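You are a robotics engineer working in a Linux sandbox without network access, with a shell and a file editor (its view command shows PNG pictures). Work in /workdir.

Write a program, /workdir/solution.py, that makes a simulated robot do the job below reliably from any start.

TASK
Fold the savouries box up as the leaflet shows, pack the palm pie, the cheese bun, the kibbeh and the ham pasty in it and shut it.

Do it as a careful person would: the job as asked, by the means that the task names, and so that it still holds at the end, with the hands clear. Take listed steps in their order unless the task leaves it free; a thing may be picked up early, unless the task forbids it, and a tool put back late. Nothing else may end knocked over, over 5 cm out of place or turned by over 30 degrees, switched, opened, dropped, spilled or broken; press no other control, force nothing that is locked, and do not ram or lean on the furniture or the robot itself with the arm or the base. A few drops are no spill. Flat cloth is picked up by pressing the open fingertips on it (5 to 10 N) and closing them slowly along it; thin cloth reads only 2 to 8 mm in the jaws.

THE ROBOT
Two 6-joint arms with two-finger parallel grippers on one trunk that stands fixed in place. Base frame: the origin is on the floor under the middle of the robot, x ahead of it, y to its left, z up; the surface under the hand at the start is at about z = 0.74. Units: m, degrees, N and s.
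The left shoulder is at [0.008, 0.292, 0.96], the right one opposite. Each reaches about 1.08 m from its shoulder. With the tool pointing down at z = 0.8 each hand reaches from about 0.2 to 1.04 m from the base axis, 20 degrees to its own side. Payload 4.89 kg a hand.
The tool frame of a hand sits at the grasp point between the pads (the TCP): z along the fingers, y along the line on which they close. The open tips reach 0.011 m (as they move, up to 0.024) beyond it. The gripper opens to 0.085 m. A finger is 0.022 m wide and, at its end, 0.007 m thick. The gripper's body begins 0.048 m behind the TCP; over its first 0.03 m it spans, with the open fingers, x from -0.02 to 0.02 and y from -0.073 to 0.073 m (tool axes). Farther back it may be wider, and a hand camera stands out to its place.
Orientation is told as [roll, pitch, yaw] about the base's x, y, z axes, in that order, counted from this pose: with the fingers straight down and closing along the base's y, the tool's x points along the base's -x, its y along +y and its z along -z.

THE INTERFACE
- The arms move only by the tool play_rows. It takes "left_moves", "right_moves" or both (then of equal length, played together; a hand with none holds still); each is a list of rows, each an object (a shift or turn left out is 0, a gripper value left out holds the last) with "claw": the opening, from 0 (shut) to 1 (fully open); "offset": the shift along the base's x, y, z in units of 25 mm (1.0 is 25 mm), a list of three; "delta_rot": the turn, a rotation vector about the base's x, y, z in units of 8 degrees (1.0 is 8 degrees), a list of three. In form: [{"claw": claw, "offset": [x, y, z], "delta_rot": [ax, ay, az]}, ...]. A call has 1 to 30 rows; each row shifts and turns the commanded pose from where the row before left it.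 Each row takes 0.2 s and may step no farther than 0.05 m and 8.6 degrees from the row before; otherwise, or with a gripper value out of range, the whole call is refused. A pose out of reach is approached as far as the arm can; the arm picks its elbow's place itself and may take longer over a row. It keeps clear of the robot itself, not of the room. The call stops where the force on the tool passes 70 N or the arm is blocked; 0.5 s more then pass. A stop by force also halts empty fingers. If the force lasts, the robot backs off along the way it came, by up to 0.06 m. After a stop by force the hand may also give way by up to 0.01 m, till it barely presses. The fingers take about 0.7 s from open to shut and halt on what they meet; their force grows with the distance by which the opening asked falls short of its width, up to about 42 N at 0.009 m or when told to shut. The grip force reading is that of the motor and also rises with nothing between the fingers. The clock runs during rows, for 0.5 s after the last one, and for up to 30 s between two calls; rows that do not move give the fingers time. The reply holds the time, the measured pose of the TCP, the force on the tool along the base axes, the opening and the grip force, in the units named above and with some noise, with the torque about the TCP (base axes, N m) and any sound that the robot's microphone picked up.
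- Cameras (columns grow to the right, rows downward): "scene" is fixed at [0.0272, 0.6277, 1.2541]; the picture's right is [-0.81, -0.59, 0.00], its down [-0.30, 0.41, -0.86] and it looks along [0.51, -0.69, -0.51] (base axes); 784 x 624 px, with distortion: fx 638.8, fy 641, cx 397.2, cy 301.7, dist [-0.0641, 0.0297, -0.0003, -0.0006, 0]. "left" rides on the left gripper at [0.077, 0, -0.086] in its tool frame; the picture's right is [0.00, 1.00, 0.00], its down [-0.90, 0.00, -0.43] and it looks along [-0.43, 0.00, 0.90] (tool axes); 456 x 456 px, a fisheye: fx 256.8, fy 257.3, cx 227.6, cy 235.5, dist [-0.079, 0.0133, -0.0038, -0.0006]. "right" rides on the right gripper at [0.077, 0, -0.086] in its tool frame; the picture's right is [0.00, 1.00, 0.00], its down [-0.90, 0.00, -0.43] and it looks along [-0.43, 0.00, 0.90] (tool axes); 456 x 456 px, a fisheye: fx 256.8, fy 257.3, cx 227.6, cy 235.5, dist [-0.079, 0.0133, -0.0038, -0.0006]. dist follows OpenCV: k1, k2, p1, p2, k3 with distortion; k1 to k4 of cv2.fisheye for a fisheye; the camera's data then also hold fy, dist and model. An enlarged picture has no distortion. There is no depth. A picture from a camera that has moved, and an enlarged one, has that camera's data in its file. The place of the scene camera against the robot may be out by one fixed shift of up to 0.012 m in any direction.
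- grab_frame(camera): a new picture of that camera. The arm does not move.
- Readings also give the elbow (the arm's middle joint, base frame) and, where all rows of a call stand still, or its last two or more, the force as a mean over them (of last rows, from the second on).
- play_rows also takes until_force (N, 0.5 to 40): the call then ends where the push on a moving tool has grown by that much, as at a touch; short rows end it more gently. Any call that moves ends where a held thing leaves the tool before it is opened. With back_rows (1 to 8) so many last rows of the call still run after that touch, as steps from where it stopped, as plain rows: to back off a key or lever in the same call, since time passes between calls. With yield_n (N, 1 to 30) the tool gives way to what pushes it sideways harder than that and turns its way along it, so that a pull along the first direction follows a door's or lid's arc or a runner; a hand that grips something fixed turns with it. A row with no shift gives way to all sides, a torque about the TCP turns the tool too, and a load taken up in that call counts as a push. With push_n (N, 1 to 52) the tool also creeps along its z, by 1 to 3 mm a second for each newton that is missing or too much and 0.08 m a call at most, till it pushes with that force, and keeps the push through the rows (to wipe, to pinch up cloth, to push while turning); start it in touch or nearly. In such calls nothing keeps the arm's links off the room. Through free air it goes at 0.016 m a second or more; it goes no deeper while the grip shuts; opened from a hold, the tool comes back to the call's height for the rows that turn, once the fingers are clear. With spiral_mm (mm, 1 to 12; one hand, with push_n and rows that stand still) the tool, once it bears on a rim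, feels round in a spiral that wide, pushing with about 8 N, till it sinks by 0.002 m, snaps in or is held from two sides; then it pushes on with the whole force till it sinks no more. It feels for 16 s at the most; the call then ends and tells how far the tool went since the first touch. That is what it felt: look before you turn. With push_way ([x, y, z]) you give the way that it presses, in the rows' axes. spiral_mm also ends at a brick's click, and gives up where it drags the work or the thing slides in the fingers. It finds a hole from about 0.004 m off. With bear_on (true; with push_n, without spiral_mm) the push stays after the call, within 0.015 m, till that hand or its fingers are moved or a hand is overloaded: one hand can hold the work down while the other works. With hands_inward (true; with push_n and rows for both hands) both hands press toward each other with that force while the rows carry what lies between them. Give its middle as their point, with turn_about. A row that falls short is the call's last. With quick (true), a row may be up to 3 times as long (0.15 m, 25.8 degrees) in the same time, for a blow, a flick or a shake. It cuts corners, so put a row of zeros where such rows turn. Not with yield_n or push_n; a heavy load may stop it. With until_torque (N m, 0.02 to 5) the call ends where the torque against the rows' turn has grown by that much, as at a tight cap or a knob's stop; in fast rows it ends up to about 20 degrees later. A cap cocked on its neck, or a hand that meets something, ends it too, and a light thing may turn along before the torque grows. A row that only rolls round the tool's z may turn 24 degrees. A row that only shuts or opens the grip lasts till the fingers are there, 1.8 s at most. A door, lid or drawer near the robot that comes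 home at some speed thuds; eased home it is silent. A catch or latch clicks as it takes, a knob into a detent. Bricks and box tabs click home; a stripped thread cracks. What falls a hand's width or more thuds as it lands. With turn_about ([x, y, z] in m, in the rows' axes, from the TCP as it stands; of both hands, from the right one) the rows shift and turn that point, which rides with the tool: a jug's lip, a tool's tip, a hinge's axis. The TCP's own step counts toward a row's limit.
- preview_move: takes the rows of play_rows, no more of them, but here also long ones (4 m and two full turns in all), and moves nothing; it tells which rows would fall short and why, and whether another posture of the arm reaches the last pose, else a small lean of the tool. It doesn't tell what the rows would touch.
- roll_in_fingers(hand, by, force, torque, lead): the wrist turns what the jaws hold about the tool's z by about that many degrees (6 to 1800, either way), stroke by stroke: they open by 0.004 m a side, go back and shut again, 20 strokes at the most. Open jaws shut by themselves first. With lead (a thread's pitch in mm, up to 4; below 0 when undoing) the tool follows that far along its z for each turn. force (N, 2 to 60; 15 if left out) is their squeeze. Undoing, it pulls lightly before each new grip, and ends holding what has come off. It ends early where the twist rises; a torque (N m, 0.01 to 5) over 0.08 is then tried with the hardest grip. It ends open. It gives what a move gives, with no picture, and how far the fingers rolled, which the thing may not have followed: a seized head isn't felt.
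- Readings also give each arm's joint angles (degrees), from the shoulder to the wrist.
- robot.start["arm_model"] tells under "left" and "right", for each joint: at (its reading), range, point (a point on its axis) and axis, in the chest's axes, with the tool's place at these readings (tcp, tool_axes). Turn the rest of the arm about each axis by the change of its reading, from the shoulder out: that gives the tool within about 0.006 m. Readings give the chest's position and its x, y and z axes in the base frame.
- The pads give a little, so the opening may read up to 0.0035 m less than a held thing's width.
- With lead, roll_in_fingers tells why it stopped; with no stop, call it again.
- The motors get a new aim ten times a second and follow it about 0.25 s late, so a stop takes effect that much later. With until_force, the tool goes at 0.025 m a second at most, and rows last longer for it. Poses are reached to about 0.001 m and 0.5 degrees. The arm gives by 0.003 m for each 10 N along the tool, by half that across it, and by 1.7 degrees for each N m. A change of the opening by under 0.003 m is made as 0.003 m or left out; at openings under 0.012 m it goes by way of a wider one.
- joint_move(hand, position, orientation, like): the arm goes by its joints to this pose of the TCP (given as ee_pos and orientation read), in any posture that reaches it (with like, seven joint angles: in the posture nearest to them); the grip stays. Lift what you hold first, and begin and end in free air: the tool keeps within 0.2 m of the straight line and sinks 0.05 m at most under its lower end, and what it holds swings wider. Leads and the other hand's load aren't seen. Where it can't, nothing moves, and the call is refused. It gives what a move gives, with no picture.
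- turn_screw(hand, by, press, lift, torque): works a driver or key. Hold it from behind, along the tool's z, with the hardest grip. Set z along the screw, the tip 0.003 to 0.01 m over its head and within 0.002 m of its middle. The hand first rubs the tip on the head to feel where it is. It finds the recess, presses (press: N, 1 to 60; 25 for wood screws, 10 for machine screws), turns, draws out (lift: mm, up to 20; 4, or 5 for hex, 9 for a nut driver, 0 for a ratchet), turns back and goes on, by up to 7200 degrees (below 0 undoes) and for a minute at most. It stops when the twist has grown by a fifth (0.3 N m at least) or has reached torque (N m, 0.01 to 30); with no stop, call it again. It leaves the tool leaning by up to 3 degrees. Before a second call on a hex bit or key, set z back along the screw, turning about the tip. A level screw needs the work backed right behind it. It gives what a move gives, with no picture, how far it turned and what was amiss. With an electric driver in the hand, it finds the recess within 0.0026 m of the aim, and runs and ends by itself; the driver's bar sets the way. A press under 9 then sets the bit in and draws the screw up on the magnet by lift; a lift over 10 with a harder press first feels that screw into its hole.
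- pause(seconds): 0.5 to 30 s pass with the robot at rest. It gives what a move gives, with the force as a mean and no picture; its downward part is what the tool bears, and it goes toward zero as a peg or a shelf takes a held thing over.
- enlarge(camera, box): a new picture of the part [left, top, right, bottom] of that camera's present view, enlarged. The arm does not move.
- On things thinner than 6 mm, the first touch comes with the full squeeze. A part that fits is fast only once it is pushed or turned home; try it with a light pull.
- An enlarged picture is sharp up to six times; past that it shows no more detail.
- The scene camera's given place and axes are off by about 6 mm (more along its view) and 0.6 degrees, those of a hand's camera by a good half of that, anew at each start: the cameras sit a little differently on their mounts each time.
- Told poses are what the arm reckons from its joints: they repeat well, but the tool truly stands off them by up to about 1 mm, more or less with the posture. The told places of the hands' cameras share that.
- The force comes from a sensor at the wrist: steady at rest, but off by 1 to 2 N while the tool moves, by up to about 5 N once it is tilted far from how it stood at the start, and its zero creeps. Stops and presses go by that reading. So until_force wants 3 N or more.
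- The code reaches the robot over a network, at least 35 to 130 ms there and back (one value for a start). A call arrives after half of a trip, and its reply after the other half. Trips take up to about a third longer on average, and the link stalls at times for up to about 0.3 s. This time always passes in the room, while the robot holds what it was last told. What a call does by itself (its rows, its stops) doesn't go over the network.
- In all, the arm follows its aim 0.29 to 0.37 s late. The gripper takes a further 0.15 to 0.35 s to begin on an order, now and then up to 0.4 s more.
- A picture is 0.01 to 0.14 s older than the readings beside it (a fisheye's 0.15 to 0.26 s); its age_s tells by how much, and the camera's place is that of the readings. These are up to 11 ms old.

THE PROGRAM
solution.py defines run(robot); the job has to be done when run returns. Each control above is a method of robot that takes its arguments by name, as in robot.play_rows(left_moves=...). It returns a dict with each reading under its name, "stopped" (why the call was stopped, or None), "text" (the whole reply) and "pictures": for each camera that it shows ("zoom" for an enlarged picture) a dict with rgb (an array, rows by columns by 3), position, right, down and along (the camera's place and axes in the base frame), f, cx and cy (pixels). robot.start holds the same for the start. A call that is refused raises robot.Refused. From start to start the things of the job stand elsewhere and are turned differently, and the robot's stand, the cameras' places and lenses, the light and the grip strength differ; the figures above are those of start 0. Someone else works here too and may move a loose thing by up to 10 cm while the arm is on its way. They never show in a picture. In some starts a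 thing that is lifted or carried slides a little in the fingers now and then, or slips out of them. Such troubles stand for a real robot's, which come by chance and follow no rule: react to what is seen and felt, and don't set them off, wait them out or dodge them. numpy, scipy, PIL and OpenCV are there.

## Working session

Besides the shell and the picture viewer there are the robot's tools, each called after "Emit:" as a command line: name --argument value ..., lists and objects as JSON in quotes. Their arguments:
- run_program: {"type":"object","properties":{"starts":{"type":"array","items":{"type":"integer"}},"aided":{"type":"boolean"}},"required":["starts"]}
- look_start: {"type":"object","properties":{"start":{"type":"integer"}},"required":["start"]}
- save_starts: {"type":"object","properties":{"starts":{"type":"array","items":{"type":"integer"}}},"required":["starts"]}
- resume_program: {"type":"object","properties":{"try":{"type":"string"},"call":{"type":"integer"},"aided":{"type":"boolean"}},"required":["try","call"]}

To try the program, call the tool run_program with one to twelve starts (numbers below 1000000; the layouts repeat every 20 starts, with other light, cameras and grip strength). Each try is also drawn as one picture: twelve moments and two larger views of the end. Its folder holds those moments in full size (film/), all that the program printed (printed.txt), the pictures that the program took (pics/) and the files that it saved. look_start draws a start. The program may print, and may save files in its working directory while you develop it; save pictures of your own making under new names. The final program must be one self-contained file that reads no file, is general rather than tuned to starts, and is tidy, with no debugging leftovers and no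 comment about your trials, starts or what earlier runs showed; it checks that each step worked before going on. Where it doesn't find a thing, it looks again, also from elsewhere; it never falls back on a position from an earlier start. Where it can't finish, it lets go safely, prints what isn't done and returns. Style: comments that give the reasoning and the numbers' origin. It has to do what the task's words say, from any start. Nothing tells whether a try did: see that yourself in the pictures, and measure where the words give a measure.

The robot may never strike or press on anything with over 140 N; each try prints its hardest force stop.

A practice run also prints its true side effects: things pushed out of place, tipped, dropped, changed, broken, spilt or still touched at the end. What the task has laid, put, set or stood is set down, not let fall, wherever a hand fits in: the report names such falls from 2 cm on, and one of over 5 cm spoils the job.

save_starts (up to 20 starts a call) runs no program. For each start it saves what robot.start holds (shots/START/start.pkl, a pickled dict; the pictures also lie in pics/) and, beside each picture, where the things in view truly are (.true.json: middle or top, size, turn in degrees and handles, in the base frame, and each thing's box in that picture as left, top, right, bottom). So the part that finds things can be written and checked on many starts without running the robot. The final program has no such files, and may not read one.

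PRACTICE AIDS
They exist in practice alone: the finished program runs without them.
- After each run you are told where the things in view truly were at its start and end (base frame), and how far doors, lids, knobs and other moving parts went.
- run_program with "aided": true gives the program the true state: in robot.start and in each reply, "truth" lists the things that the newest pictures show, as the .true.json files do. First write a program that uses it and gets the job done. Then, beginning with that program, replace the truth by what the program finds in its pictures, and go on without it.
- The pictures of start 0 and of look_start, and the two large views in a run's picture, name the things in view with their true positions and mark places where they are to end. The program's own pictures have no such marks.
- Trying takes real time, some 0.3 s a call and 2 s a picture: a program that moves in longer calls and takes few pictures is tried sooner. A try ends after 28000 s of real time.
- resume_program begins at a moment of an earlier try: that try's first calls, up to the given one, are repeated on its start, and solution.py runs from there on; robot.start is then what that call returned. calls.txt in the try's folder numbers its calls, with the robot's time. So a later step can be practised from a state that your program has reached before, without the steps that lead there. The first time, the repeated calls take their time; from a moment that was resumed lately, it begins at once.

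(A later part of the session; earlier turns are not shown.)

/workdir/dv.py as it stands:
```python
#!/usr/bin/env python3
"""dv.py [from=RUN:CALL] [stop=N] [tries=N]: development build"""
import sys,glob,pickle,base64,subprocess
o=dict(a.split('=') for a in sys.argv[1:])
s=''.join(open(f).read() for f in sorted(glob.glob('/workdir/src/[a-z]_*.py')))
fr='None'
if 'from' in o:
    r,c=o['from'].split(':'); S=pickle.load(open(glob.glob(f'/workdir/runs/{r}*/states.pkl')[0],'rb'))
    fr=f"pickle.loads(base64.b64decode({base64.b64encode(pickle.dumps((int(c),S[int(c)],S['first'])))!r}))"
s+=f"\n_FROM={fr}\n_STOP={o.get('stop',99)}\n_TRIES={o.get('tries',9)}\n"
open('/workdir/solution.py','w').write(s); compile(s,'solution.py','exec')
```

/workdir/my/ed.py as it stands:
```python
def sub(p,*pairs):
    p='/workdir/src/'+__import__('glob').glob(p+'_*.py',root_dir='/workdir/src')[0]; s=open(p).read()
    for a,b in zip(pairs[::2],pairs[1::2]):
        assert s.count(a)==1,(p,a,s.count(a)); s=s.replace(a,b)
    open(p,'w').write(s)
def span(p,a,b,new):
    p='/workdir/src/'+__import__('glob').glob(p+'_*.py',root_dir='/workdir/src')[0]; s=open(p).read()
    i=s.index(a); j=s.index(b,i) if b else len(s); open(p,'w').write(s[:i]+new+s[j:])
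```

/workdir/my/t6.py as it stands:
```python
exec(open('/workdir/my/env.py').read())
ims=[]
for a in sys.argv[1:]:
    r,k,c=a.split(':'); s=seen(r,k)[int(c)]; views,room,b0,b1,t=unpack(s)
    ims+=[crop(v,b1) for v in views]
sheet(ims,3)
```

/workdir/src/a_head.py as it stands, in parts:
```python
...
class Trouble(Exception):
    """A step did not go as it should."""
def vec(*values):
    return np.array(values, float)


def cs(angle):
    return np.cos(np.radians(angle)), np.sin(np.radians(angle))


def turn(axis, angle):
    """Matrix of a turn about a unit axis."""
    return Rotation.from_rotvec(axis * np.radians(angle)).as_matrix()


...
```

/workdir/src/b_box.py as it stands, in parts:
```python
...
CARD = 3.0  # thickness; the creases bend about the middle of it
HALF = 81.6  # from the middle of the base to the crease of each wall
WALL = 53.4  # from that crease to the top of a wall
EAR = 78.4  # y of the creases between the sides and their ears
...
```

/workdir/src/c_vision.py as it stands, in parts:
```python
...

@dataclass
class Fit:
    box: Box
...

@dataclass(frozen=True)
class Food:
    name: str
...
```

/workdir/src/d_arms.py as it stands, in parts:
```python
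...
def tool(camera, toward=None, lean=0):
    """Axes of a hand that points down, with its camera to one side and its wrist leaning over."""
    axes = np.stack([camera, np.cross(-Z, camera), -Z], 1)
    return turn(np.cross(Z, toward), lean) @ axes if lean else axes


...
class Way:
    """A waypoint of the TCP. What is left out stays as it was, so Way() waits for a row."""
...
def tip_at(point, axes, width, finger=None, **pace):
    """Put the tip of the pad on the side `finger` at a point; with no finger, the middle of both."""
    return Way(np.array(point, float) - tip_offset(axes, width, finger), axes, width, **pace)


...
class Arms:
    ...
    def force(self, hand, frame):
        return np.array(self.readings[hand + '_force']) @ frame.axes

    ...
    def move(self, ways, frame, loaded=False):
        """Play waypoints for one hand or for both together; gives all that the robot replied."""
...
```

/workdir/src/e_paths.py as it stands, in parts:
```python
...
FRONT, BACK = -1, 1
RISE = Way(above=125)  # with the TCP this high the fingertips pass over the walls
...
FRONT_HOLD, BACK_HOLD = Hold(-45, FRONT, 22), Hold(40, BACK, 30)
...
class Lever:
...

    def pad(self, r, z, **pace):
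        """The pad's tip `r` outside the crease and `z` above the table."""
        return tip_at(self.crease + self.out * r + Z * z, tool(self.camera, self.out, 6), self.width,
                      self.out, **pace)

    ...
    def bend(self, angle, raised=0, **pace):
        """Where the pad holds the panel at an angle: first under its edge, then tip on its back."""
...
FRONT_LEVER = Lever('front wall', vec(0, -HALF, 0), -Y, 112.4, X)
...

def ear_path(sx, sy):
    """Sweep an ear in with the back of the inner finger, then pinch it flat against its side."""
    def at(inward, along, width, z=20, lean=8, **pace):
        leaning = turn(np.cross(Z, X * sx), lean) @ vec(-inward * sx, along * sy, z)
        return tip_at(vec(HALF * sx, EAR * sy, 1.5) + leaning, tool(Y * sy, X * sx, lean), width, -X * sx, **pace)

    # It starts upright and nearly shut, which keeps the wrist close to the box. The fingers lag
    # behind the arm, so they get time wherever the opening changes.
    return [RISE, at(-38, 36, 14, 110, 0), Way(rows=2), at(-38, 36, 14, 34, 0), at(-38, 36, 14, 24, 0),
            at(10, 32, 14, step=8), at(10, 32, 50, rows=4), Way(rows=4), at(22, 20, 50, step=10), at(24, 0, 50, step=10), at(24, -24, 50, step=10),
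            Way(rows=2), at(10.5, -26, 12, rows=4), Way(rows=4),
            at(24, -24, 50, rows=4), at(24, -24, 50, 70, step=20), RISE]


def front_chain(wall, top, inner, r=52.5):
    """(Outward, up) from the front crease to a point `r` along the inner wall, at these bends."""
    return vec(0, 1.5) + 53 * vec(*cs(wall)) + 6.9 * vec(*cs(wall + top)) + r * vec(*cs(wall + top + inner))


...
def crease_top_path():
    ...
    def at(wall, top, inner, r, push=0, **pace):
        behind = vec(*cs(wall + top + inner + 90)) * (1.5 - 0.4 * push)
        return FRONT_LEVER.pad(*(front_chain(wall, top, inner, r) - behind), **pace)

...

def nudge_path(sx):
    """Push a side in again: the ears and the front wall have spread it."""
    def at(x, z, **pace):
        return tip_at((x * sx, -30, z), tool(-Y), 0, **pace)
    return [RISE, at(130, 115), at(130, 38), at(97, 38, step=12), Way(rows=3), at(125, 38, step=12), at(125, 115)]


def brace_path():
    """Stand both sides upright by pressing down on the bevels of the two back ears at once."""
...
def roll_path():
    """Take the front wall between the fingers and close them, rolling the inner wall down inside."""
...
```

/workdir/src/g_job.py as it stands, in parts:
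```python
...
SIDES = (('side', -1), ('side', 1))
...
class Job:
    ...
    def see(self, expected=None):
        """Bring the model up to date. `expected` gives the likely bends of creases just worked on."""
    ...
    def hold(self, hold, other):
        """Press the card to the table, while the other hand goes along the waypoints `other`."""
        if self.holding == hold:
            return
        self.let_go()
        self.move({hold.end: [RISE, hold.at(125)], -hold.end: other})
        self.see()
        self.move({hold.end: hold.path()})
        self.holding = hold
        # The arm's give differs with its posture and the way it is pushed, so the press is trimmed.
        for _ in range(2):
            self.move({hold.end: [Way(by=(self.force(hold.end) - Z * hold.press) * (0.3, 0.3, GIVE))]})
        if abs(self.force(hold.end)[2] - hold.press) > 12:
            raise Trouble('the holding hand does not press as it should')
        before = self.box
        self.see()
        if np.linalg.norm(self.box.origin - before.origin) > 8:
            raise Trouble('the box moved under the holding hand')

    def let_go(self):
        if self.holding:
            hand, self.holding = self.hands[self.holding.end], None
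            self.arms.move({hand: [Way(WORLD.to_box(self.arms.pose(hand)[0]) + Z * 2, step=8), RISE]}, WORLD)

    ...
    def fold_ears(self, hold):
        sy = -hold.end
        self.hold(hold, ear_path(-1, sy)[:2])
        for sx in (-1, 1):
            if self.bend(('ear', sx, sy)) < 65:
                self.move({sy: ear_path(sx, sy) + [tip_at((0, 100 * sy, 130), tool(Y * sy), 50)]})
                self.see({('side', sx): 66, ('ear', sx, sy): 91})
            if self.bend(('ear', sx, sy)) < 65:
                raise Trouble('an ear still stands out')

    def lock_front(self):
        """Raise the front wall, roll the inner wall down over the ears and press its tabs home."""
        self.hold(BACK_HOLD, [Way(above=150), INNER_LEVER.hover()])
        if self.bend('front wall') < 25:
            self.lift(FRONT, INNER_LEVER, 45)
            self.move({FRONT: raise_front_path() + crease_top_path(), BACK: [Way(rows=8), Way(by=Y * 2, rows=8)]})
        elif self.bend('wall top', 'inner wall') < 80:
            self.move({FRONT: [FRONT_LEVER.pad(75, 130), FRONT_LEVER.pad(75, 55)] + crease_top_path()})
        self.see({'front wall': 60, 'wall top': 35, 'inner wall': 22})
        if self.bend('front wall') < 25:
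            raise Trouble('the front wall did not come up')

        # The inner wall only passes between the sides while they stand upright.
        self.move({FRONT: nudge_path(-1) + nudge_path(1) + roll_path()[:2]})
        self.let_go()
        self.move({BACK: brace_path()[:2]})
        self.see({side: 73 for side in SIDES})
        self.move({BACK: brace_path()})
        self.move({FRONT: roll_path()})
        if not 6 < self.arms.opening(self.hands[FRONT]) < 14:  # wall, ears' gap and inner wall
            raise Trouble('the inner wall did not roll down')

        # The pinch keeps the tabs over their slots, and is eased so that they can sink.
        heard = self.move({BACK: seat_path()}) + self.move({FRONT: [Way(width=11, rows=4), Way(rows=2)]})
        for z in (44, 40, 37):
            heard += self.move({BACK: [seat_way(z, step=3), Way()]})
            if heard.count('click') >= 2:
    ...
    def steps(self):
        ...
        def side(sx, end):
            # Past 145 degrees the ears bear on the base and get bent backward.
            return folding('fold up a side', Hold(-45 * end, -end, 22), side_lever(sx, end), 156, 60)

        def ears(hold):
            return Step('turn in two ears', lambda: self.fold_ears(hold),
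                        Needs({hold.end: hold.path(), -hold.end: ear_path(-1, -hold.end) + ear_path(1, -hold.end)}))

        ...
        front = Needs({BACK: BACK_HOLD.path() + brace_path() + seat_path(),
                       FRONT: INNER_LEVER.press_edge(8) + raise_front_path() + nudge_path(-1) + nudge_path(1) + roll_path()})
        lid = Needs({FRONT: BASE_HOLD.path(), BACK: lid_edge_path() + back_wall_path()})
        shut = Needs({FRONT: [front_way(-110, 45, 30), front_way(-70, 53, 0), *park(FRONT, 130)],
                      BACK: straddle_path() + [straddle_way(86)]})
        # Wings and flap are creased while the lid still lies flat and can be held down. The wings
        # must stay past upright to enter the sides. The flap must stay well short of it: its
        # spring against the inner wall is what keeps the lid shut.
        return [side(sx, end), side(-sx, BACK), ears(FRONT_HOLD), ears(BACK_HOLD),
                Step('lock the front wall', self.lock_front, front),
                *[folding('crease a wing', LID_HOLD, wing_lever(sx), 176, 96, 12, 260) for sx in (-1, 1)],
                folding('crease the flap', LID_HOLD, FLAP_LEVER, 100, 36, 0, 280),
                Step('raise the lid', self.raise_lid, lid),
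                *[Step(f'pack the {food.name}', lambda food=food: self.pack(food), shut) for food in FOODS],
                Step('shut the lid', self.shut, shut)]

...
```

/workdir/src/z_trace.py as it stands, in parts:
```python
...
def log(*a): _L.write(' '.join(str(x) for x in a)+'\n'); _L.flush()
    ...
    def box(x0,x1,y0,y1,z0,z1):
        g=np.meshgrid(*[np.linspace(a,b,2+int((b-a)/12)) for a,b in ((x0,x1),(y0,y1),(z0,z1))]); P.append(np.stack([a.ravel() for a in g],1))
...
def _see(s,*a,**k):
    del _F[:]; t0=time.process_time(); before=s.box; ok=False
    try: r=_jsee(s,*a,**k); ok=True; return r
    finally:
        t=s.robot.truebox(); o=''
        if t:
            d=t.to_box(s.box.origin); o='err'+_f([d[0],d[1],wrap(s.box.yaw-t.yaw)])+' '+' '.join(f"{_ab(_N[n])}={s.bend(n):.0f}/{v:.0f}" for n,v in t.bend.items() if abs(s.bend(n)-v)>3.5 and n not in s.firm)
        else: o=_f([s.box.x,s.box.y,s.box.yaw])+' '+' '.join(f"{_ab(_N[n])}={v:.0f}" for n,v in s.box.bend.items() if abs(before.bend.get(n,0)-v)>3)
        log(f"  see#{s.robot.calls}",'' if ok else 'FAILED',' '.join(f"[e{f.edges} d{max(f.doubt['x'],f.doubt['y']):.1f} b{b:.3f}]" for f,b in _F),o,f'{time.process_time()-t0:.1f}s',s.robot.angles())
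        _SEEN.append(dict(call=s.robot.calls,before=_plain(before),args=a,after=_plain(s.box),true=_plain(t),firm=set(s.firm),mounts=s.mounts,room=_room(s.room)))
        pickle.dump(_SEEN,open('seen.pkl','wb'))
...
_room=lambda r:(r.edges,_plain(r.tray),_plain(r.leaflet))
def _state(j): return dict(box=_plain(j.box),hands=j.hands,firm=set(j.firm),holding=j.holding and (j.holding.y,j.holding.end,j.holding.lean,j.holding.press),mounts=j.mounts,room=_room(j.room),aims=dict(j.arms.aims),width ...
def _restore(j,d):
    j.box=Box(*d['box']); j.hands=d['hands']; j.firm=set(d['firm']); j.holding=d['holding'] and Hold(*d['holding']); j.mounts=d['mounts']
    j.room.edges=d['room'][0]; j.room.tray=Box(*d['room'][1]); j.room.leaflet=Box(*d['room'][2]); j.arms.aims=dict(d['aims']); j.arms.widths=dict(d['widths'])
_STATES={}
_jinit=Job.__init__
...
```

```bash
cd /workdir && sed -n 60,135p dev/steps.py | cut -c1-260; cat dev/e9.py | cut -c1-200; grep -ln "nudge\|brace" dev/*.py; grep -h "nudge" runs/03*/log.txt runs/02*/log.txt | head
```

```text
    g.go({h:[face(a,55-a*0.1,13,3) for a in range(4,21,4)]}); g.mini('b',h,out)
    g.go({h:[face(a,55-a*0.2,13,3) for a in range(25,46,5)]}); g.mini('c',h,out)
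    g.go({h:[face(a,55-a*0.25,13+(a-45)*0.2,2) for a in range(52,95,7)]}); g.mini('d',h,out)
    top_crease(g,h,cam)
def top_crease(g,h,cam):
    out=-Y; R=tool(cam,out,6); H=V(0,-81.6,0); u=lambda a:V(*cs(a))
    def T(t1,t2,t3,r,N=0,**k):
        n=u(t1+t2+t3+90); q=chain(t1,t2,t3,r)-n*(1.5-0.4*N); return g.at(H+out*q[0]+Z*q[1],R,47,out,**k)
    g.go({h:[T(75,3,25,30,step=10),T(75,3,25,10,step=10),T(85,5,25,9),T(95,6,28,9),T(103,8,30,9,3),T(109,12,34,9,8),{}]}); g.mini('t1',h,out)
    g.go({h:[T(109,22,36,10,10),T(109,32,36,12,10),T(109,42,36,14,9),{}]}); g.mini('t2',h,out)
    g.go({h:[T(109,52,34,16,8),T(109,62,32,18,7),T(109,70,30,20,6),{}]}); g.mini('t3',h,out); g.snap((0,-80,40),110)
    g.go({h:[T(100,55,25,20),T(85,45,20,20),T(70,35,18,20),T(55,25,15,20),T(40,25,15,20),dict(d=Z*70)]}); g.mini('rest',h,out)
def front_roll(g,h,cam):
    out=-Y; H=V(0,-81.6,0); u=lambda a:V(*cs(a))
    def A(r,z,lean=20,w=30,fing=-out,**k): return g.at(H+out*r+Z*z,tool(cam,out,lean),w,fing,**k)
    def C(t1,t2,t3,r,lean=20,w=37,**k):
        c,s=cs(t1+t2+t3); n=V(-s,c); q=chain(t1,t2,t3,r)-1.5*n; cl,sl=cs(lean)
        P=np.array([(0,0),(7,0),(14,6)])@np.array([(-cl,sl),(sl,cl)])
        wt=np.exp((P@n-(P@n).max())/1.0); p=wt@P/wt.sum()
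        return A(*(q-p),lean,w,**k)
    def S(t3,s,r,**k):
        po=V(2,54.5-s); pi=chain(90,90,t3,r)+1.5*u(90+t3); d=pi-po
        return A(*po,np.degrees(np.arctan2(d[1],-d[0])),np.hypot(*d),out,**k)
    def D(t1,t2,t3,s,r,**k):
        po=V(0,1.5)+(53-s)*u(t1)+1.5*u(t1-90); pi=chain(t1,t2,t3,r)+1.5*u(t1+t2+t3-90); d=pi-po
        return A(*po,np.degrees(np.arctan2(d[1],-d[0])),np.hypot(*d),out,**k)
    def K(y,z,lam,sq=0,**k):
        c,s=cs(lam); return A(-y,z,-lam,(y+1.5)*c+(54.5-z)*s-sq,-out,**k)
    g.go({h:[A(85,120,35,38,out),A(75,40,35,38,out),A(50,43,35,38,out,step=8),D(70,45,25,2,30,step=6),D(80,58,25,6,30,n=2),D(87,75,25,10,30,n=2),{}]}); g.mini('r1',h,out)
    g.go({h:[S(20,14,31,n=2),S(32,19,32,n=2),K(31.3,32.2,2,n=2),K(26.7,28,7,n=2),K(22.2,25.2,10,n=2),{}]}); g.mini('r2',h,-out); print(g.r[h+'_finger_force'])
    g.go({h:[K(19.5,25.3,8.5,n=2),K(16.8,25.5,7,n=2),K(14.7,26,5,n=2),K(12.7,26.3,3.5,n=2),{},{}]}); g.mini('r3',h,-out); print(g.r[h+'_finger_force'])
    g.go({h:[K(10,26.8,1.5,n=2),K(8,27,0,n=2),{},{},{}]}); g.mini('r4',h,-out); print(g.r[h+'_finger_force'])
    g.go({h:[A(-3.3,27,0,2,None,n=4),{},{}]}); g.mini('r5',h,out); print(g.r[h+'_finger_force'])
    g.go({h:[A(-3.3,27,0,13,None,n=4),{},{}]}); g.mini('r6',h,out)
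    g.go({h:[A(-3.3,27,0,30,None,n=3),A(0,27,0,70,None,n=3),A(0,90,0,70,None,step=20)]}); g.mini('r7',h,out)
def nudge(g,h,sx,y,cam):
    R=tool(cam)
    g.go({h:[up(g,h),g.at((130*sx,y,100),R,0),g.at((130*sx,y,38),R,0),g.at((97*sx,y,38),R,0,step=12),{},g.at((125*sx,y,38),R,0,step=12),g.at((125*sx,y,100),R,0)]}); g.mini('nudge')
def brace(g,h,cam,press=8):
    R=tool(cam)
    def P(t,dz=0,**k):
        c,s=cs(t); x=81.6+47.2*c-48*s; return g.at((0,78.4,1.5+47.2*s+48*c+dz),R,min(85,2*(x-7)),**k)
    g.go({h:[dict(d=Z*20,step=8),dict(d=Z*80)]}); g.sync([h]); g.go({h:[P(73,40),P(73,8),P(73,0,step=4),P(75,-2),P(78,-2),P(81,-2),P(84,-2),P(87,-2),P(90,-3),P(92,-press,n=3),{}]}); g.mini('brace',h)
def lid_raise(g,h,cam,top=92):
    out=Y; R=tool(cam,out,6); H=V(0,81.6,0); W=85; L=207.9
    A=lambda r,z,**k:g.at(H+out*r+Z*z,R,W,out,**k)
    g.go({h:[up(g,h),A(L+42,75),A(L+42,4),A(L+10,4,step=8),A(L+8,-0.5,n=2),A(L-5,-0.5,step=5)]}); g.mini('lid edge',h,out)
    p=g.pt(h,out); N=g.F(h)@out; r0=(p-H)@out; sq=(r0-(L-5))*8/max(N,4); z0=p[2]
    def P(a):
        c,s=cs(a); q=sq*np.interp(a,[15,40],[1,0]); return A(r0-L+(L-q)*c+1.5*s,z0+(L-q)*s-np.interp(a,[0,10,30,90],[0,0,3,12]))
    g.go({h:[P(a) for a in np.arange(1,20,1.5)]}); g.mini('lid a',h,out)
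    g.go({h:[P(a) for a in np.arange(22,50,3)]}); g.mini('lid b',h,out)
    g.go({h:[P(a) for a in np.arange(52,top+0.1,5)]+[{}]}); g.mini('lid c',h,out)
    g.go({h:[P(a) for a in np.arange(85,24,-6)]+[dict(d=Y*20),dict(d=Z*90)]}); g.mini('lid rest',h,out)
def shut(g,F,B):
    def E(y,z,lam,**k): c,s=cs(lam); return g.at((0,y-11*c,z-11*s),tool(-Y,-Y,lam),70,**k)
    g.go({F:[up(g,F),E(-92,110,30),E(-90,45,30),E(-83.5,42,30,step=4),{}]}); g.mini('hold',F)
    def S(t,dy=0,zr=40,ex=0,**k):
        c,s=cs(t); lam=90-t+np.degrees(np.arcsin((1.5*(1-c)+(54.7-zr)*s)/85))-ex
        return g.at((0,83.1+dy,zr),tool(-X,Y,lam),85,Y,**k)
    g.go({B:[S(48,170,120),S(48,150),S(48,100,step=12),S(48,30,step=8),{}]}); g.look('scene'); g.mini('s0',B,Y)
    g.go({B:[S(48,1,step=6),{}]}); g.mini('s1',B,Y)
    for t in (58,66):
        g.go({B:[S(t,1,n=4),{}]}); g.mini(t,B,Y)
        if g.F(B)[2]>18: return
    g.go({F:[E(-110,45,30,step=8),E(-112,85,0),E(-104,85,0),{}]}); g.mini('F out',F)
    g.go({F:[E(-85,68,0,step=5),E(-70,60,0,step=4),E(-70,53,0,step=4),{}]}); g.mini('tuck',F); g.snap((0,0,60),140)
    g.go({B:[S(72,1,n=4),S(77,1,n=4),{}]}); g.mini(77,B,Y)
    g.go({B:[S(77,5,n=2),{}]}); g.mini('rear off',B,Y)
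    g.go({F:[E(-70,59,0,step=4),E(-82,62,5,step=4),E(-90,110,10,step=15)]}); g.mini('F off',F)
    g.go({B:[S(86,5,n=4),{}]}); g.mini(86,B,Y)
    g.go({F:[E(-45,90,10),E(-45,61,10,step=4),{}]}); g.mini('F press',F)
    g.go({B:[dict(d=V(0,10,5),step=5),dict(d=V(0,60,90))]}); g.mini('B off',F)
    g.go({F:[E(-45,58,10,step=3),{}]}); g.mini('F press',F)
    g.go({F:[dict(d=Z*16,step=4),dict(d=V(0,-60,90))]}); g.mini('F off',F)
    g.go({F:[{}]*25}); g.mini('5 s',F)
def run(robot):
    g=Rig(robot); g.look('scene'); g.fix(); F,B='right','left'
    hold(g,F,(0,-45),-Y,22,{B:[over(g,(-81.6,35),-X,53.4,Y)]}); g.mini('hold',F)
    fold(g,B,F,'LS',(-81.6,35),-X,53.4,Y,160); g.fix()
    fold(g,B,F,'RS',(81.6,35),X,53.4,Y,154); g.fix()
    g.look('scene')
    ear(g,B,1,1,Y); ear(g,B,-1,1,Y); g.fix()
    g.go({F:release(g,F)+[g.at((-100,-130,110),tool(-Y),50)]})
    hold(g,B,(0,20),Y,30); g.mini('hold',B); g.look('scene'); g.fix()
    ear(g,F,-1,-1,-Y); ear(g,F,1,-1,-Y)
    g.go({F:[g.at((0,-220,110),tool(-Y),47)]})
    g.snap(); g.look('scene'); g.mini('end')
dev/e11.py
dev/e13.py
dev/steps.py
dev/steps_040.py
#2 119s nudge FW=38 IW=74 LBE=90 LFE=90 LS=75 RBE=92 RFE=90 RS=64 
#3 123s nudge RS=72 
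#2 119s nudge FW=38 IW=74 LBE=90 LFE=90 LS=75 RBE=92 RFE=90 RS=64 
#3 123s nudge RS=72 
#2 109s nudge FW=39 IW=22 LBE=90 LFE=90 LS=75 RBE=92 RFE=90 RS=64 
#3 114s nudge RS=72 
#7 115s nudge LS=75 
#8 120s nudge RS=72 
```

```bash
cd /workdir && python3 - <<'EOF'
exec(open('my/ed.py').read())
span('e','@dataclass(frozen=True)\nclass Hold','@dataclass\nclass Lever','''@dataclass(eq=False)
class Hold:
    """Shut fingers pressed on the card at x = 0, with the wrist leaning out of the other's way."""
    y: float
    end: int
    lean: float
    camera: np.ndarray
    press: float = 42

    def at(self, z, **pace):
        return tip_at((0, self.y, CARD + z), tool(self.camera, Y * self.end, self.lean), 0, **pace)

    def path(self):
        return [self.at(125), self.at(15), self.at(5), self.at(-5, step=7)]


SIDE_HOLDS = {end: Hold(45 * end, end, 22, Y * end) for end in (FRONT, BACK)}
BACK_HOLD = Hold(45, BACK, 30, -X)  # edgewise, to pass between the two back ears
LID_HOLD, BASE_HOLD = Hold(165, FRONT, 22, -Y), Hold(0, FRONT, 15, -Y, 35)


''')
sub('e','''    def pad(self, r, z, **pace):''','''    def pad(self, r, z, lean=6, **pace):''','tool(self.camera, self.out, 6), self.width','tool(self.camera, self.out, lean), self.width',
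'''        return FRONT_LEVER.pad(*(front_chain(wall, top, inner, r) - behind), **pace)''','''        return FRONT_LEVER.pad(*(front_chain(wall, top, inner, r) - behind), 16, **pace)''')
span('e','def ear_path','def front_chain','''def ear_path(sx, sy, side=62):
    """Sweep an ear in with the back of the inner finger, then pinch it flat against its side.

    The push is low down and far out on the ear. Else the side, whose crease is already broken,
    would give way instead.
    """
    def at(inward, along, width, z=20, lean=8, **pace):
        leaning = turn(np.cross(Z, X * sx), lean) @ vec(-inward * sx, along * sy, z)
        return tip_at(vec(HALF * sx, EAR * sy, 1.5) + leaning, tool(Y * sy, X * sx, lean), width, -X * sx, **pace)

    # It starts upright and nearly shut, which keeps the wrist close to the box. The fingers lag
    # behind the arm, so they get time wherever the opening changes.
    clear = -WALL * cs(side)[0] - 21
    return [RISE, at(clear, 52, 14, 110, 0), Way(rows=2), at(clear, 52, 14, 25, 0), at(clear, 52, 14, 12, 0),
            at(-14, 52, 14, 9, step=10), at(2, 51, 14, 8, step=8), at(15, 43, 14, 10, step=8),
            at(22, 32, 14, 16, step=8), at(22, 28, 50, rows=4), Way(rows=4), at(24, -24, 50, step=10),
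            Way(rows=2), at(10.5, -26, 12, rows=4), Way(rows=4),
            at(24, -24, 50, rows=4), at(24, -24, 50, 70, step=20), RISE]


''')
sub('e','def nudge_path(sx):','def nudge_path(sx, reach=97):','at(97, 38, step=12)','at(reach, 38, step=12)')
sub('g','ear_path(sx, sy) + [tip_at',"ear_path(sx, sy, self.bend(('side', sx))) + [tip_at",
"Hold(-45 * end, -end, 22)","SIDE_HOLDS[-end]","ears(FRONT_HOLD)","ears(SIDE_HOLDS[FRONT])",
"if self.holding == hold:","if self.holding is hold:",
'''        self.move({FRONT: nudge_path(-1) + nudge_path(1) + roll_path()[:2]})
        self.let_go()
        self.move({BACK: brace_path()[:2]})
        self.see({side: 73 for side in SIDES})
        self.move({BACK: brace_path()})
''','''        for reach in (95, 88, 80):
            low = [side for side in SIDES if self.bend(side) < 69]
            if low:
                self.move({FRONT: [way for _, sx in low for way in nudge_path(sx, reach)] + roll_path()[:2]})
                self.see(dict.fromkeys(low, 73))
        self.let_go()
        self.move({BACK: brace_path()[:2], FRONT: roll_path()[:2]})
        self.see()
        self.move({BACK: brace_path()})
        if self.force(BACK)[2] < 4:
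            raise Trouble('the fingers missed the back ears')
''',"self.see({'front wall': 60, 'wall top': 35, 'inner wall': 22})","self.see({'front wall': 60, 'wall top': 35, 'inner wall': 22, **dict.fromkeys(SIDES, 63)})")
sub('z',"holding=j.holding and (j.holding.y,j.holding.end,j.holding.lean,j.holding.press)","holding=j.holding and _HOLDS.index(j.holding)","j.holding=d['holding'] and Hold(*d['holding'])","j.holding=None if d['holding'] is None else _HOLDS[d['holding']]",
"_STATES={}","_STATES={}; _HOLDS=[*SIDE_HOLDS.values(),BACK_HOLD,LID_HOLD,BASE_HOLD]",
"for f,b in _F),o","for f,b in _F[1::2]),o")
EOF
./dv.py tries=2
```

```text
(no output)
```

Emit:
run_program --starts '[13,0,7,18]' --aided true

```text
start 13: the program ran to its end; ended at 352 s after 184 calls; force stops 0; side effects: none; picture: runs/046_start13/film.png
truly, at the start (base frame, m): savouries box middle [0.572, 0.192, 0.741], turned -9.0 degrees; palm pie middle [0.542, -0.215, 0.758], turned -3.0 degrees; savouries box inside top [0.572, 0.193, 0.743], turned -9.0 degrees; cheese bun middle [0.625, -0.219, 0.758], turned -3.0 degrees; kibbeh middle [0.546, -0.131, 0.758], turned 77.0 degrees; ham pasty middle [0.629, -0.135, 0.755], turned 97.0 degrees; savouries box front wall middle [0.555, 0.085, 0.741], turned to -0.0 degrees (shut 90.0, open 0.0); savouries box wall top middle [0.55, 0.055, 0.741], turned to -0.0 degrees (shut 90.0, open 0.0); savouries box left side middle [0.465, 0.209, 0.741], turned to -0.0 degrees (shut 90.0, open 0.0); savouries box left front ear middle [0.448, 0.102, 0.741], turned to -0.0 degrees (shut 90.0, open 0.0); savouries box inner wall middle [0.546, 0.026, 0.741], turned to -0.0 degrees (shut 90.0, open 0.0); savouries box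 right side middle [0.679, 0.174, 0.741], turned to -0.0 degrees (shut 90.0, open 0.0); savouries box right front ear middle [0.662, 0.068, 0.741], turned to -0.0 degrees (shut 90.0, open 0.0); savouries box back wall middle [0.589, 0.298, 0.741], turned to -0.0 degrees (shut 90.0, open 0.0); savouries box left back ear middle [0.482, 0.315, 0.741], turned to 0.0 degrees (shut 90.0, open 0.0); small baking tray middle [0.586, -0.175, 0.744], turned -3.0 degrees
truly, at the end (base frame, m): savouries box middle [0.524, 0.185, 0.742], turned 1.0 degrees; palm pie middle [0.542, -0.215, 0.758], turned -3.0 degrees; savouries box inside top [0.524, 0.186, 0.743], turned 1.0 degrees; cheese bun middle [0.625, -0.219, 0.758], turned -3.0 degrees; kibbeh middle [0.546, -0.131, 0.758], turned 77.0 degrees; ham pasty middle [0.629, -0.135, 0.755], turned 97.0 degrees; savouries box wall top middle [0.526, 0.099, 0.797], turned to 38.5 degrees (shut 90.0, open 0.0); savouries box inner wall middle [0.525, 0.127, 0.796], turned to 67.1 degrees (shut 90.0, open 0.0); savouries box front wall middle [0.525, 0.1, 0.768], turned to 83.5 degrees (shut 90.0, open 0.0); savouries box right front ear middle [0.581, 0.106, 0.772], turned to 88.4 degrees (shut 90.0, open 0.0); savouries box left front ear middle [0.469, 0.105, 0.772], turned to 88.4 degrees (shut 90.0, open 0.0); savouries box lid middle [0.522, 0.396, 0.741], turned to 0.0 degrees (shut 90.0, open 0.0); savouries box lid flap middle [0.52, 0.494, 0.742], turned to 0.0 degrees (shut 90.0, open 0.0); savouries box left lid wing middle [0.424, 0.398, 0.742], turned to 0.0 degrees (shut 90.0, open 0.0); savouries box right lid wing middle [0.619, 0.401, 0.742], turned to 0.0 degrees (shut 90.0, open 0.0); savouries box right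 side middle [0.61, 0.186, 0.768], turned to 82.2 degrees (shut 90.0, open 0.0)
truly, parts that move: savouries box front wall turns from 90 (shut) to 0 (open) degrees: -0 at the start, -0 to 121 on the way, 83.5 at the end; savouries box wall top turns from 90 (shut) to 0 (open) degrees: -0 at the start, -0 to 70.6 on the way, 38.5 at the end; savouries box left side turns from 90 (shut) to 0 (open) degrees: -0 at the start, -0 to 109.7 on the way, 88.1 at the end; savouries box left front ear turns from 90 (shut) to 0 (open) degrees: -0 at the start, -2.2 to 157.9 on the way, 88.4 at the end; savouries box inner wall turns from 90 (shut) to 0 (open) degrees: -0 at the start, -0 to 120 on the way, 67.1 at the end; savouries box right side turns from 90 (shut) to 0 (open) degrees: -0 at the start, -0 to 109.2 on the way, 82.2 at the end; savouries box right front ear turns from 90 (shut) to 0 (open) degrees: -0 at the start, -0.5 to 158 on the way, 88.4 at the end; savouries box back wall turns from 90 (shut) to 0 (open) degrees: -0 at the start, -0.4 to 0.5 on the way, 0.2 at the end
lock the front wall: the tabs of the inner wall did not catch
lock the front wall: the tabs of the inner wall did not catch

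start 0: the program ran to its end; ended at 353 s after 190 calls; force stops 0; side effects: none; picture: runs/046_start0/film.png
truly, at the start (base frame, m): savouries box middle [0.471, -0.036, 0.741], turned 25.0 degrees; palm pie middle [0.383, -0.283, 0.758], turned -98.0 degrees; savouries box inside top [0.47, -0.034, 0.743], turned 25.0 degrees; cheese bun middle [0.372, -0.365, 0.758], turned -98.0 degrees; kibbeh middle [0.466, -0.294, 0.758], turned -18.0 degrees; ham pasty middle [0.455, -0.376, 0.755], turned 2.0 degrees; savouries box leaflet middle [0.808, -0.028, 0.873], turned -94.0 degrees; savouries box right side middle [0.569, 0.01, 0.741], turned to -0.0 degrees (shut 90.0, open 0.0); savouries box right front ear middle [0.614, -0.087, 0.741], turned to -0.0 degrees (shut 90.0, open 0.0); savouries box right back ear middle [0.523, 0.108, 0.741], turned to 0.0 degrees (shut 90.0, open 0.0); savouries box front wall middle [0.517, -0.134, 0.741], turned to -0.0 degrees (shut 90.0, open 0.0); savouries box back wall middle [0.425, 0.062, 0.741], turned to -0.0 degrees (shut 90.0, open 0.0); savouries box wall top middle [0.53, -0.161, 0.741], turned to -0.0 degrees (shut 90.0, open 0.0); savouries box right lid wing middle [0.468, 0.2, 0.741], turned to 0.0 degrees (shut 90.0, open 0.0); savouries box inner wall middle [0.542, -0.187, 0.741], turned to -0.0 degrees (shut 90.0, open 0.0); savouries box lid middle [0.381, 0.156, 0.741], turned to 0.0 degrees (shut 90.0, open 0.0)
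truly, at the end (base frame, m): savouries box middle [0.463, 0.047, 0.742], turned -10.0 degrees; palm pie middle [0.383, -0.283, 0.758], turned -98.0 degrees; savouries box inside top [0.463, 0.049, 0.743], turned -10.0 degrees; cheese bun middle [0.372, -0.365, 0.758], turned -98.0 degrees; kibbeh middle [0.466, -0.294, 0.758], turned -18.0 degrees; ham pasty middle [0.455, -0.376, 0.755], turned 2.0 degrees; savouries box inner wall middle [0.449, -0.032, 0.802], turned to 65.1 degrees (shut 90.0, open 0.0); savouries box wall top middle [0.445, -0.057, 0.792], turned to 36.6 degrees (shut 90.0, open 0.0); savouries box front wall middle [0.447, -0.045, 0.765], turned to 62.1 degrees (shut 90.0, open 0.0); savouries box left front ear middle [0.391, -0.022, 0.774], turned to 86.0 degrees (shut 90.0, open 0.0); savouries box right front ear middle [0.507, -0.042, 0.774], turned to 85.9 degrees (shut 90.0, open 0.0); savouries box lid flap middle [0.516, 0.352, 0.742], turned to 0.0 degrees (shut 90.0, open 0.0); savouries box lid middle [0.499, 0.255, 0.741], turned to 0.0 degrees (shut 90.0, open 0.0); savouries box right lid wing middle [0.595, 0.242, 0.742], turned to 0.0 degrees (shut 90.0, open 0.0); savouries box left lid wing middle [0.403, 0.275, 0.742], turned to 0.0 degrees (shut 90.0, open 0.0); savouries box left side middle [0.376, 0.062, 0.767], turned to 76.9 degrees (shut 90.0, open 0.0)
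truly, parts that move: savouries box right side turns from 90 (shut) to 0 (open) degrees: -0 at the start, -0 to 109.6 on the way, 88.2 at the end; savouries box right front ear turns from 90 (shut) to 0 (open) degrees: -0 at the start, -0.7 to 152.2 on the way, 85.9 at the end; savouries box right back ear turns from 90 (shut) to 0 (open) degrees: 0 at the start, -0.6 to 110.9 on the way, 87.3 at the end; savouries box front wall turns from 90 (shut) to 0 (open) degrees: -0 at the start, -0 to 112.2 on the way, 62.1 at the end; savouries box back wall turns from 90 (shut) to 0 (open) degrees: -0 at the start, -1 to 0.5 on the way, -0 at the end; savouries box wall top turns from 90 (shut) to 0 (open) degrees: -0 at the start, -0 to 70.8 on the way, 36.6 at the end; savouries box right lid wing turns from 90 (shut) to 0 (open) degrees: 0 at the start, 0 to 0 on the way, 0 at the end; savouries box inner wall turns from 90 (shut) to 0 (open) degrees: -0 at the start, -0 to 121.5 on the way, 65.1 at the end
lock the front wall: the tabs of the inner wall did not catch
lock the front wall: the tabs of the inner wall did not catch

start 7: the program ran to its end; ended at 134 s after 79 calls; force stops 0; side effects: none; picture: runs/046_start7/film.png
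truly, at the start (base frame, m): savouries box middle [0.481, 0.281, 0.741], turned -48.0 degrees; palm pie middle [0.556, -0.104, 0.758], turned 170.0 degrees; savouries box inside top [0.482, 0.282, 0.743], turned -48.0 degrees; cheese bun middle [0.473, -0.089, 0.758], turned 170.0 degrees; kibbeh middle [0.541, -0.187, 0.758], turned -110.0 degrees; ham pasty middle [0.459, -0.172, 0.755], turned -90.0 degrees; savouries box right back ear middle [0.633, 0.273, 0.741], turned to 0.0 degrees (shut 90.0, open 0.0); savouries box right side middle [0.553, 0.201, 0.741], turned to -0.0 degrees (shut 90.0, open 0.0); savouries box leaflet middle [0.881, 0.151, 0.873], turned -99.0 degrees; savouries box right lid wing middle [0.705, 0.352, 0.741], turned to 0.0 degrees (shut 90.0, open 0.0); savouries box back wall middle [0.561, 0.353, 0.741], turned to -0.0 degrees (shut 90.0, open 0.0); savouries box lid middle [0.638, 0.422, 0.741], turned to 0.0 degrees (shut 90.0, open 0.0); savouries box right front ear middle [0.473, 0.129, 0.741], turned to -0.0 degrees (shut 90.0, open 0.0); small baking tray middle [0.507, -0.138, 0.744], turned 170.0 degrees; savouries box front wall middle [0.4, 0.209, 0.741], turned to -0.0 degrees (shut 90.0, open 0.0); savouries box left back ear middle [0.488, 0.433, 0.741], turned to 0.0 degrees (shut 90.0, open 0.0)
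truly, at the end (base frame, m): savouries box middle [0.481, 0.281, 0.742], turned -48.0 degrees; palm pie middle [0.556, -0.104, 0.758], turned 170.0 degrees; savouries box inside top [0.483, 0.283, 0.743], turned -48.0 degrees; cheese bun middle [0.473, -0.089, 0.758], turned 170.0 degrees; kibbeh middle [0.541, -0.187, 0.758], turned -110.0 degrees; ham pasty middle [0.459, -0.172, 0.755], turned -90.0 degrees; savouries box wall top middle [0.379, 0.189, 0.742], turned to -0.0 degrees (shut 90.0, open 0.0); savouries box inner wall middle [0.357, 0.169, 0.742], turned to -0.0 degrees (shut 90.0, open 0.0); savouries box front wall middle [0.401, 0.209, 0.742], turned to 0.0 degrees (shut 90.0, open 0.0); savouries box left front ear middle [0.338, 0.28, 0.765], turned to -2.2 degrees (shut 90.0, open 0.0); savouries box right front ear middle [0.464, 0.139, 0.765], turned to -0.6 degrees (shut 90.0, open 0.0); savouries box lid middle [0.639, 0.423, 0.741], turned to -0.0 degrees (shut 90.0, open 0.0); savouries box lid flap middle [0.712, 0.488, 0.741], turned to 0.0 degrees (shut 90.0, open 0.0); savouries box left lid wing middle [0.576, 0.497, 0.742], turned to 0.0 degrees (shut 90.0, open 0.0); savouries box right lid wing middle [0.706, 0.352, 0.742], turned to 0.0 degrees (shut 90.0, open 0.0); savouries box left side middle [0.419, 0.351, 0.765], turned to 62.9 degrees (shut 90.0, open 0.0)
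truly, parts that move: savouries box right back ear turns from 90 (shut) to 0 (open) degrees: 0 at the start, -0.6 to 110.4 on the way, 88.1 at the end; savouries box right side turns from 90 (shut) to 0 (open) degrees: -0 at the start, -0 to 107.3 on the way, 62.2 at the end; savouries box right lid wing turns from 90 (shut) to 0 (open) degrees: 0 at the start, 0 to 0 on the way, 0 at the end; savouries box back wall turns from 90 (shut) to 0 (open) degrees: -0 at the start, -0 to -0 on the way, 0 at the end; savouries box lid turns from 90 (shut) to 0 (open) degrees: 0 at the start, 0 to 0 on the way, -0 at the end; savouries box right front ear turns from 90 (shut) to 0 (open) degrees: -0 at the start, -0.6 to -0 on the way, -0.6 at the end; savouries box front wall turns from 90 (shut) to 0 (open) degrees: -0 at the start, -0 to -0 on the way, 0 at the end; savouries box left back ear turns from 90 (shut) to 0 (open) degrees: 0 at the start, -2.2 to 88.3 on the way, 88.3 at the end
turn in two ears: a move fell short (out of reach)
turn in two ears: a move fell short (out of reach)

start 18: the program ran to its end; ended at 515 s after 317 calls; force stops 0; side effects: none; picture: runs/046_start18/film.png
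truly, at the start (base frame, m): savouries box middle [0.595, 0.204, 0.741], turned 62.0 degrees; palm pie middle [0.806, -0.083, 0.758], turned -175.0 degrees; savouries box inside top [0.593, 0.205, 0.743], turned 62.0 degrees; cheese bun middle [0.723, -0.09, 0.758], turned -175.0 degrees; kibbeh middle [0.813, -0.166, 0.758], turned -95.0 degrees; ham pasty middle [0.73, -0.174, 0.755], turned -75.0 degrees; savouries box back wall middle [0.5, 0.255, 0.741], turned to -0.0 degrees (shut 90.0, open 0.0); savouries box right side middle [0.646, 0.299, 0.741], turned to -0.0 degrees (shut 90.0, open 0.0); savouries box right back ear middle [0.552, 0.35, 0.741], turned to 0.0 degrees (shut 90.0, open 0.0); savouries box left side middle [0.543, 0.109, 0.741], turned to -0.0 degrees (shut 90.0, open 0.0); savouries box front wall middle [0.69, 0.152, 0.741], turned to -0.0 degrees (shut 90.0, open 0.0); savouries box left back ear middle [0.449, 0.16, 0.741], turned to 0.0 degrees (shut 90.0, open 0.0); savouries box right front ear middle [0.741, 0.248, 0.741], turned to -0.0 degrees (shut 90.0, open 0.0); savouries box wall top middle [0.716, 0.138, 0.741], turned to 0.0 degrees (shut 90.0, open 0.0); savouries box lid middle [0.409, 0.304, 0.741], turned to -0.0 degrees (shut 90.0, open 0.0); savouries box left front ear middle [0.638, 0.058, 0.741], turned to -0.0 degrees (shut 90.0, open 0.0)
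truly, at the end (base frame, m): savouries box middle [0.532, 0.176, 0.741], turned -1.0 degrees; palm pie middle [0.806, -0.083, 0.758], turned -175.0 degrees; savouries box inside top [0.532, 0.178, 0.743], turned -1.0 degrees; cheese bun middle [0.723, -0.09, 0.758], turned -175.0 degrees; kibbeh middle [0.813, -0.166, 0.758], turned -95.0 degrees; ham pasty middle [0.73, -0.174, 0.755], turned -75.0 degrees; savouries box lid flap middle [0.539, 0.448, 0.852], turned to 47.5 degrees (shut 90.0, open 0.0); savouries box wall top middle [0.53, 0.098, 0.795], turned to 88.8 degrees (shut 90.0, open 0.0); savouries box lid middle [0.537, 0.376, 0.794], turned to 11.9 degrees (shut 90.0, open 0.0); savouries box right lid wing middle [0.612, 0.367, 0.813], turned to 97.0 degrees (shut 90.0, open 0.0); savouries box left lid wing middle [0.462, 0.371, 0.813], turned to 96.0 degrees (shut 90.0, open 0.0); savouries box front wall middle [0.53, 0.094, 0.768], turned to 89.5 degrees (shut 90.0, open 0.0); savouries box inner wall middle [0.53, 0.102, 0.768], turned to 90.4 degrees (shut 90.0, open 0.0); savouries box right side middle [0.614, 0.174, 0.768], turned to 89.1 degrees (shut 90.0, open 0.0); savouries box left side middle [0.45, 0.178, 0.768], turned to 89.1 degrees (shut 90.0, open 0.0); savouries box back wall middle [0.535, 0.283, 0.749], turned to 16.8 degrees (shut 90.0, open 0.0)
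truly, parts that move: savouries box back wall turns from 90 (shut) to 0 (open) degrees: -0 at the start, -0.3 to 16.8 on the way, 16.8 at the end; savouries box right side turns from 90 (shut) to 0 (open) degrees: -0 at the start, -0 to 109.2 on the way, 89.1 at the end; savouries box right back ear turns from 90 (shut) to 0 (open) degrees: 0 at the start, -0.5 to 110.2 on the way, 90.1 at the end; savouries box left side turns from 90 (shut) to 0 (open) degrees: -0 at the start, -0 to 108.4 on the way, 89.1 at the end; savouries box front wall turns from 90 (shut) to 0 (open) degrees: -0 at the start, -0 to 121.6 on the way, 89.5 at the end; savouries box left back ear turns from 90 (shut) to 0 (open) degrees: 0 at the start, -0.5 to 91.2 on the way, 88.9 at the end; savouries box right front ear turns from 90 (shut) to 0 (open) degrees: -0 at the start, -0.5 to 157.6 on the way, 89.6 at the end; savouries box wall top turns from 90 (shut) to 0 (open) degrees: 0 at the start, 0 to 89.7 on the way, 88.8 at the end
lock the front wall: the tabs of the inner wall did not catch
crease a wing: ('wing', -1) slipped off the pad
raise the lid: the box is not to be made out
raise the lid: the box is not to be made out
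raise the lid: the box is not to be made out
raise the lid: the box is not to be made out
Not done: raise the lid, pack the palm pie, pack the cheese bun, pack the kibbeh, pack the ham pasty, shut the lid
```

```bash
cd /workdir; for k in 13 0; do echo "--- $k"; W=160 ./lg 046 $k 'DONE 3' | grep -v "hold:\|let_go\|see#.*[0-9])  0" | head -24; done; echo "--- 7";  W=260 ./lg 046 7 'DONE 2' | head -8
```

```text
--- 13
== DONE 3 turn in two ears at call 90, 152s
#91 158s press_edge:1172<lift L(-0 45 3)F(0 6 38)w0 R(1 -167 3)F(-2 -15 7)w50g9.0  
#92 163s lift:1182<lock_front L(-0 46 3)F(0 7 38)w0 R(1 -149 42)F(-2 -11 7)w49g5.8 IW=34 WT=14 
#95 179s lock_front:1219 L(-0 46 3)F(1 1 38)w0 R(0 -106 137)w47 FW=66 IW=20 LS=54 RS=53 WT=16 
  see#99  [e332 d0.3 b0.000] err(0.2 -0.6 0.2) IW=25/20 0.6s 
#102 196s lock_front:1230 L(-0 46 3)F(-0 1 38)w0 R(0 -149 130)w38 LS=59 RS=58 
  see#106  [e254 d0.4 b0.000] err(1.2 -0.7 0.3) IW=25/20 0.4s 
#109 214s lock_front:1230 L(-1 46 3)F(1 1 37)w0 R(1 -148 131)w38 LS=71 RS=70 
  see#113  [e261 d0.4 b0.000] err(0.5 -0.6 0.1) IW=25/20 0.4s 
#115 223s lock_front:1233 L(-1 79 112)w85 R(-1 -149 130)w38  
  see#119  [e395 d0.3 b0.000] err(0.4 -1.0 0.2) IW=25/20 0.4s 
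#120 239s lock_front:1235 L(0 79 43)F(0 0 12)w52g2.2 LS=92 RS=92 
   ! 122 stopped in row 2 (right hand): the held thing left the tool; the commanded pose is now the measured one
   ! 123 stopped in row 12 (right hand): the held thing left the tool; the commanded pose is now the measured one
#124 255s lock_front:1238 L(1 79 40)F(0 0 8)w52g0.9 R(-0 -78 26)w9g24.6 FW=90 IW=117 WT=63 
#125 262s lock_front:1243 L(-54 -77 64)F(-3 5 35)w0  HANDS 7@24/29
#126 263s lock_front:1243 L(-54 -77 63)F(-2 4 34)w0 R(-0 -78 27)w11 IW=108 LS=89 RS=88 WT=70 HANDS 8@0/6
#127 265s lock_front:1245 L(-54 -77 63)F(-4 4 49)w0  HANDS 7@0/3
#128 266s lock_front:1245 L(-54 -78 63)F(-5 5 57)w0  HANDS 8@2/3
#129 267s lock_front:1245 L(-54 -78 63)F(-5 5 65)w0  HANDS 7@0/2
#130 270s lock_front:1248 L(-50 70 105)w0 WT=67 HANDS 7@0/10
#131 276s lock_front:1249 L(-0 259 178)w85 R(0 -140 179)w85 |box(0.4 -5.1 0.2) FW=77 IW=64 LS=81 RFE=87 WT=37 
  see#135  [e443 d0.3 b0.000] err(0.2 -1.1 0.1) FW=65/77 WT=4/37 IW=96/64 RS=80/88 0.4s 
>>> lock the front wall: the tabs of the inner wall did not catch
--- 0
== DONE 3 turn in two ears at call 79, 132s
  plan (471 -35 25) -> (460 60 -10) margin 32 1.8s
#81 141s slide_to:1155<make_room L(-1 258 178)w85 R(-81 -10 119)w70  
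#86 148s slide_to:1157<make_room R(-81 -10 23)F(-0 1 5)w3g15.9 LS=90 
#88 157s slide_to:1163<make_room L(0 259 179)w85 R(-82 -11 123)w70 |box(3.5 -2.2 0.6) LS=71 
#105 173s press_edge:1172<lift L(1 44 3)F(-2 7 41)w0 R(-0 -169 2)F(1 -12 7)w49g7.3  
#106 178s lift:1182<lock_front L(1 44 3)F(-2 8 40)w0 R(-1 -152 40)F(-2 -14 10)w49g8.3 IW=33 WT=13 
#109 195s lock_front:1219 L(1 44 3)F(-2 2 41)w0 R(0 -109 136)w47 FW=61 IW=24 LS=56 RS=56 
  see#113  [e516 d0.3 b0.002] err(-0.6 1.1 -0.2) WT=18/13 IW=20/24 0.5s 
#116 212s lock_front:1230 L(1 44 3)F(-2 2 41)w0 R(-1 -152 129)w38 LS=70 RS=70 
  see#120  [e439 d0.3 b0.003] err(-0.7 1.5 -0.1) WT=17/13 IW=19/24 0.5s 
#122 220s lock_front:1233 L(-0 77 111)w85 R(-0 -153 129)w38  
  see#126  [e648 d0.2 b0.000] err(-1.0 1.5 -0.2) WT=17/13 IW=19/24 0.4s 
#127 241s lock_front:1235 L(1 77 42)F(-0 0 12)w50g1.6 LS=92 RS=92 
   ! 129 stopped in row 4 (right hand): the held thing left the tool; the commanded pose is now the measured one
#130 256s lock_front:1238 L(1 78 40)F(-0 0 11)w51g2.1 R(0 -79 27)F(1 -3 3)w9g27.3 FW=90 IW=119 WT=61 
#131 262s lock_front:1243 L(-55 -78 64)F(-4 6 34)w0  HANDS 7@24/29
#132 264s lock_front:1243 L(-54 -79 63)F(-3 4 32)w0 R(0 -78 26)w11 IW=108 LS=90 RS=90 WT=70 HANDS 8@0/6
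#133 266s lock_front:1245 L(-54 -79 62)F(-4 4 46)w0  HANDS 7@0/3
#134 267s lock_front:1245 L(-54 -79 62)F(-5 5 55)w0  HANDS 8@2/3
#135 268s lock_front:1245 L(-54 -79 62)F(-6 6 63)w0  HANDS 7@0/2
#136 271s lock_front:1248 L(-50 70 105)w0 WT=66 HANDS 7@0/10
#137 276s lock_front:1249 L(0 260 178)w85 R(0 -140 179)w85 |box(1.1 -6.1 0.2) FW=61 IW=65 LFE=86 LS=76 RFE=86 WT=36 
  see#141  [e713 d0.2 b0.000] err(-1.1 1.2 -0.2) WT=23/36 IW=78/65 RS=75/88 0.4s 
--- 7
== DONE 2 turn in two ears at call 54, 95s
#55 98s let_go:1118<hold R(3 -43 103)w0g17.5  
#56 102s hold:1101<fold_ears L(1 46 127)w0g17.7 R(-133 -130 111)w14  
  see#60  [e520 d0.2 b0.000] err(-0.5 -0.1 0.1)  0.4s 
   ! 61 left hand out of reach, approached as far as the arm can: row 6 (row 6: the arm would meet the other arm; short by 0.004 m and 0.0 degrees)
#61 107s hold:1103<fold_ears L(1 45 7)w0g18.6  
>>> turn in two ears: a move fell short (out of reach)
#62 111s back_off:1123 L(1 45 169)w12 R(-133 -130 167)w26  
```

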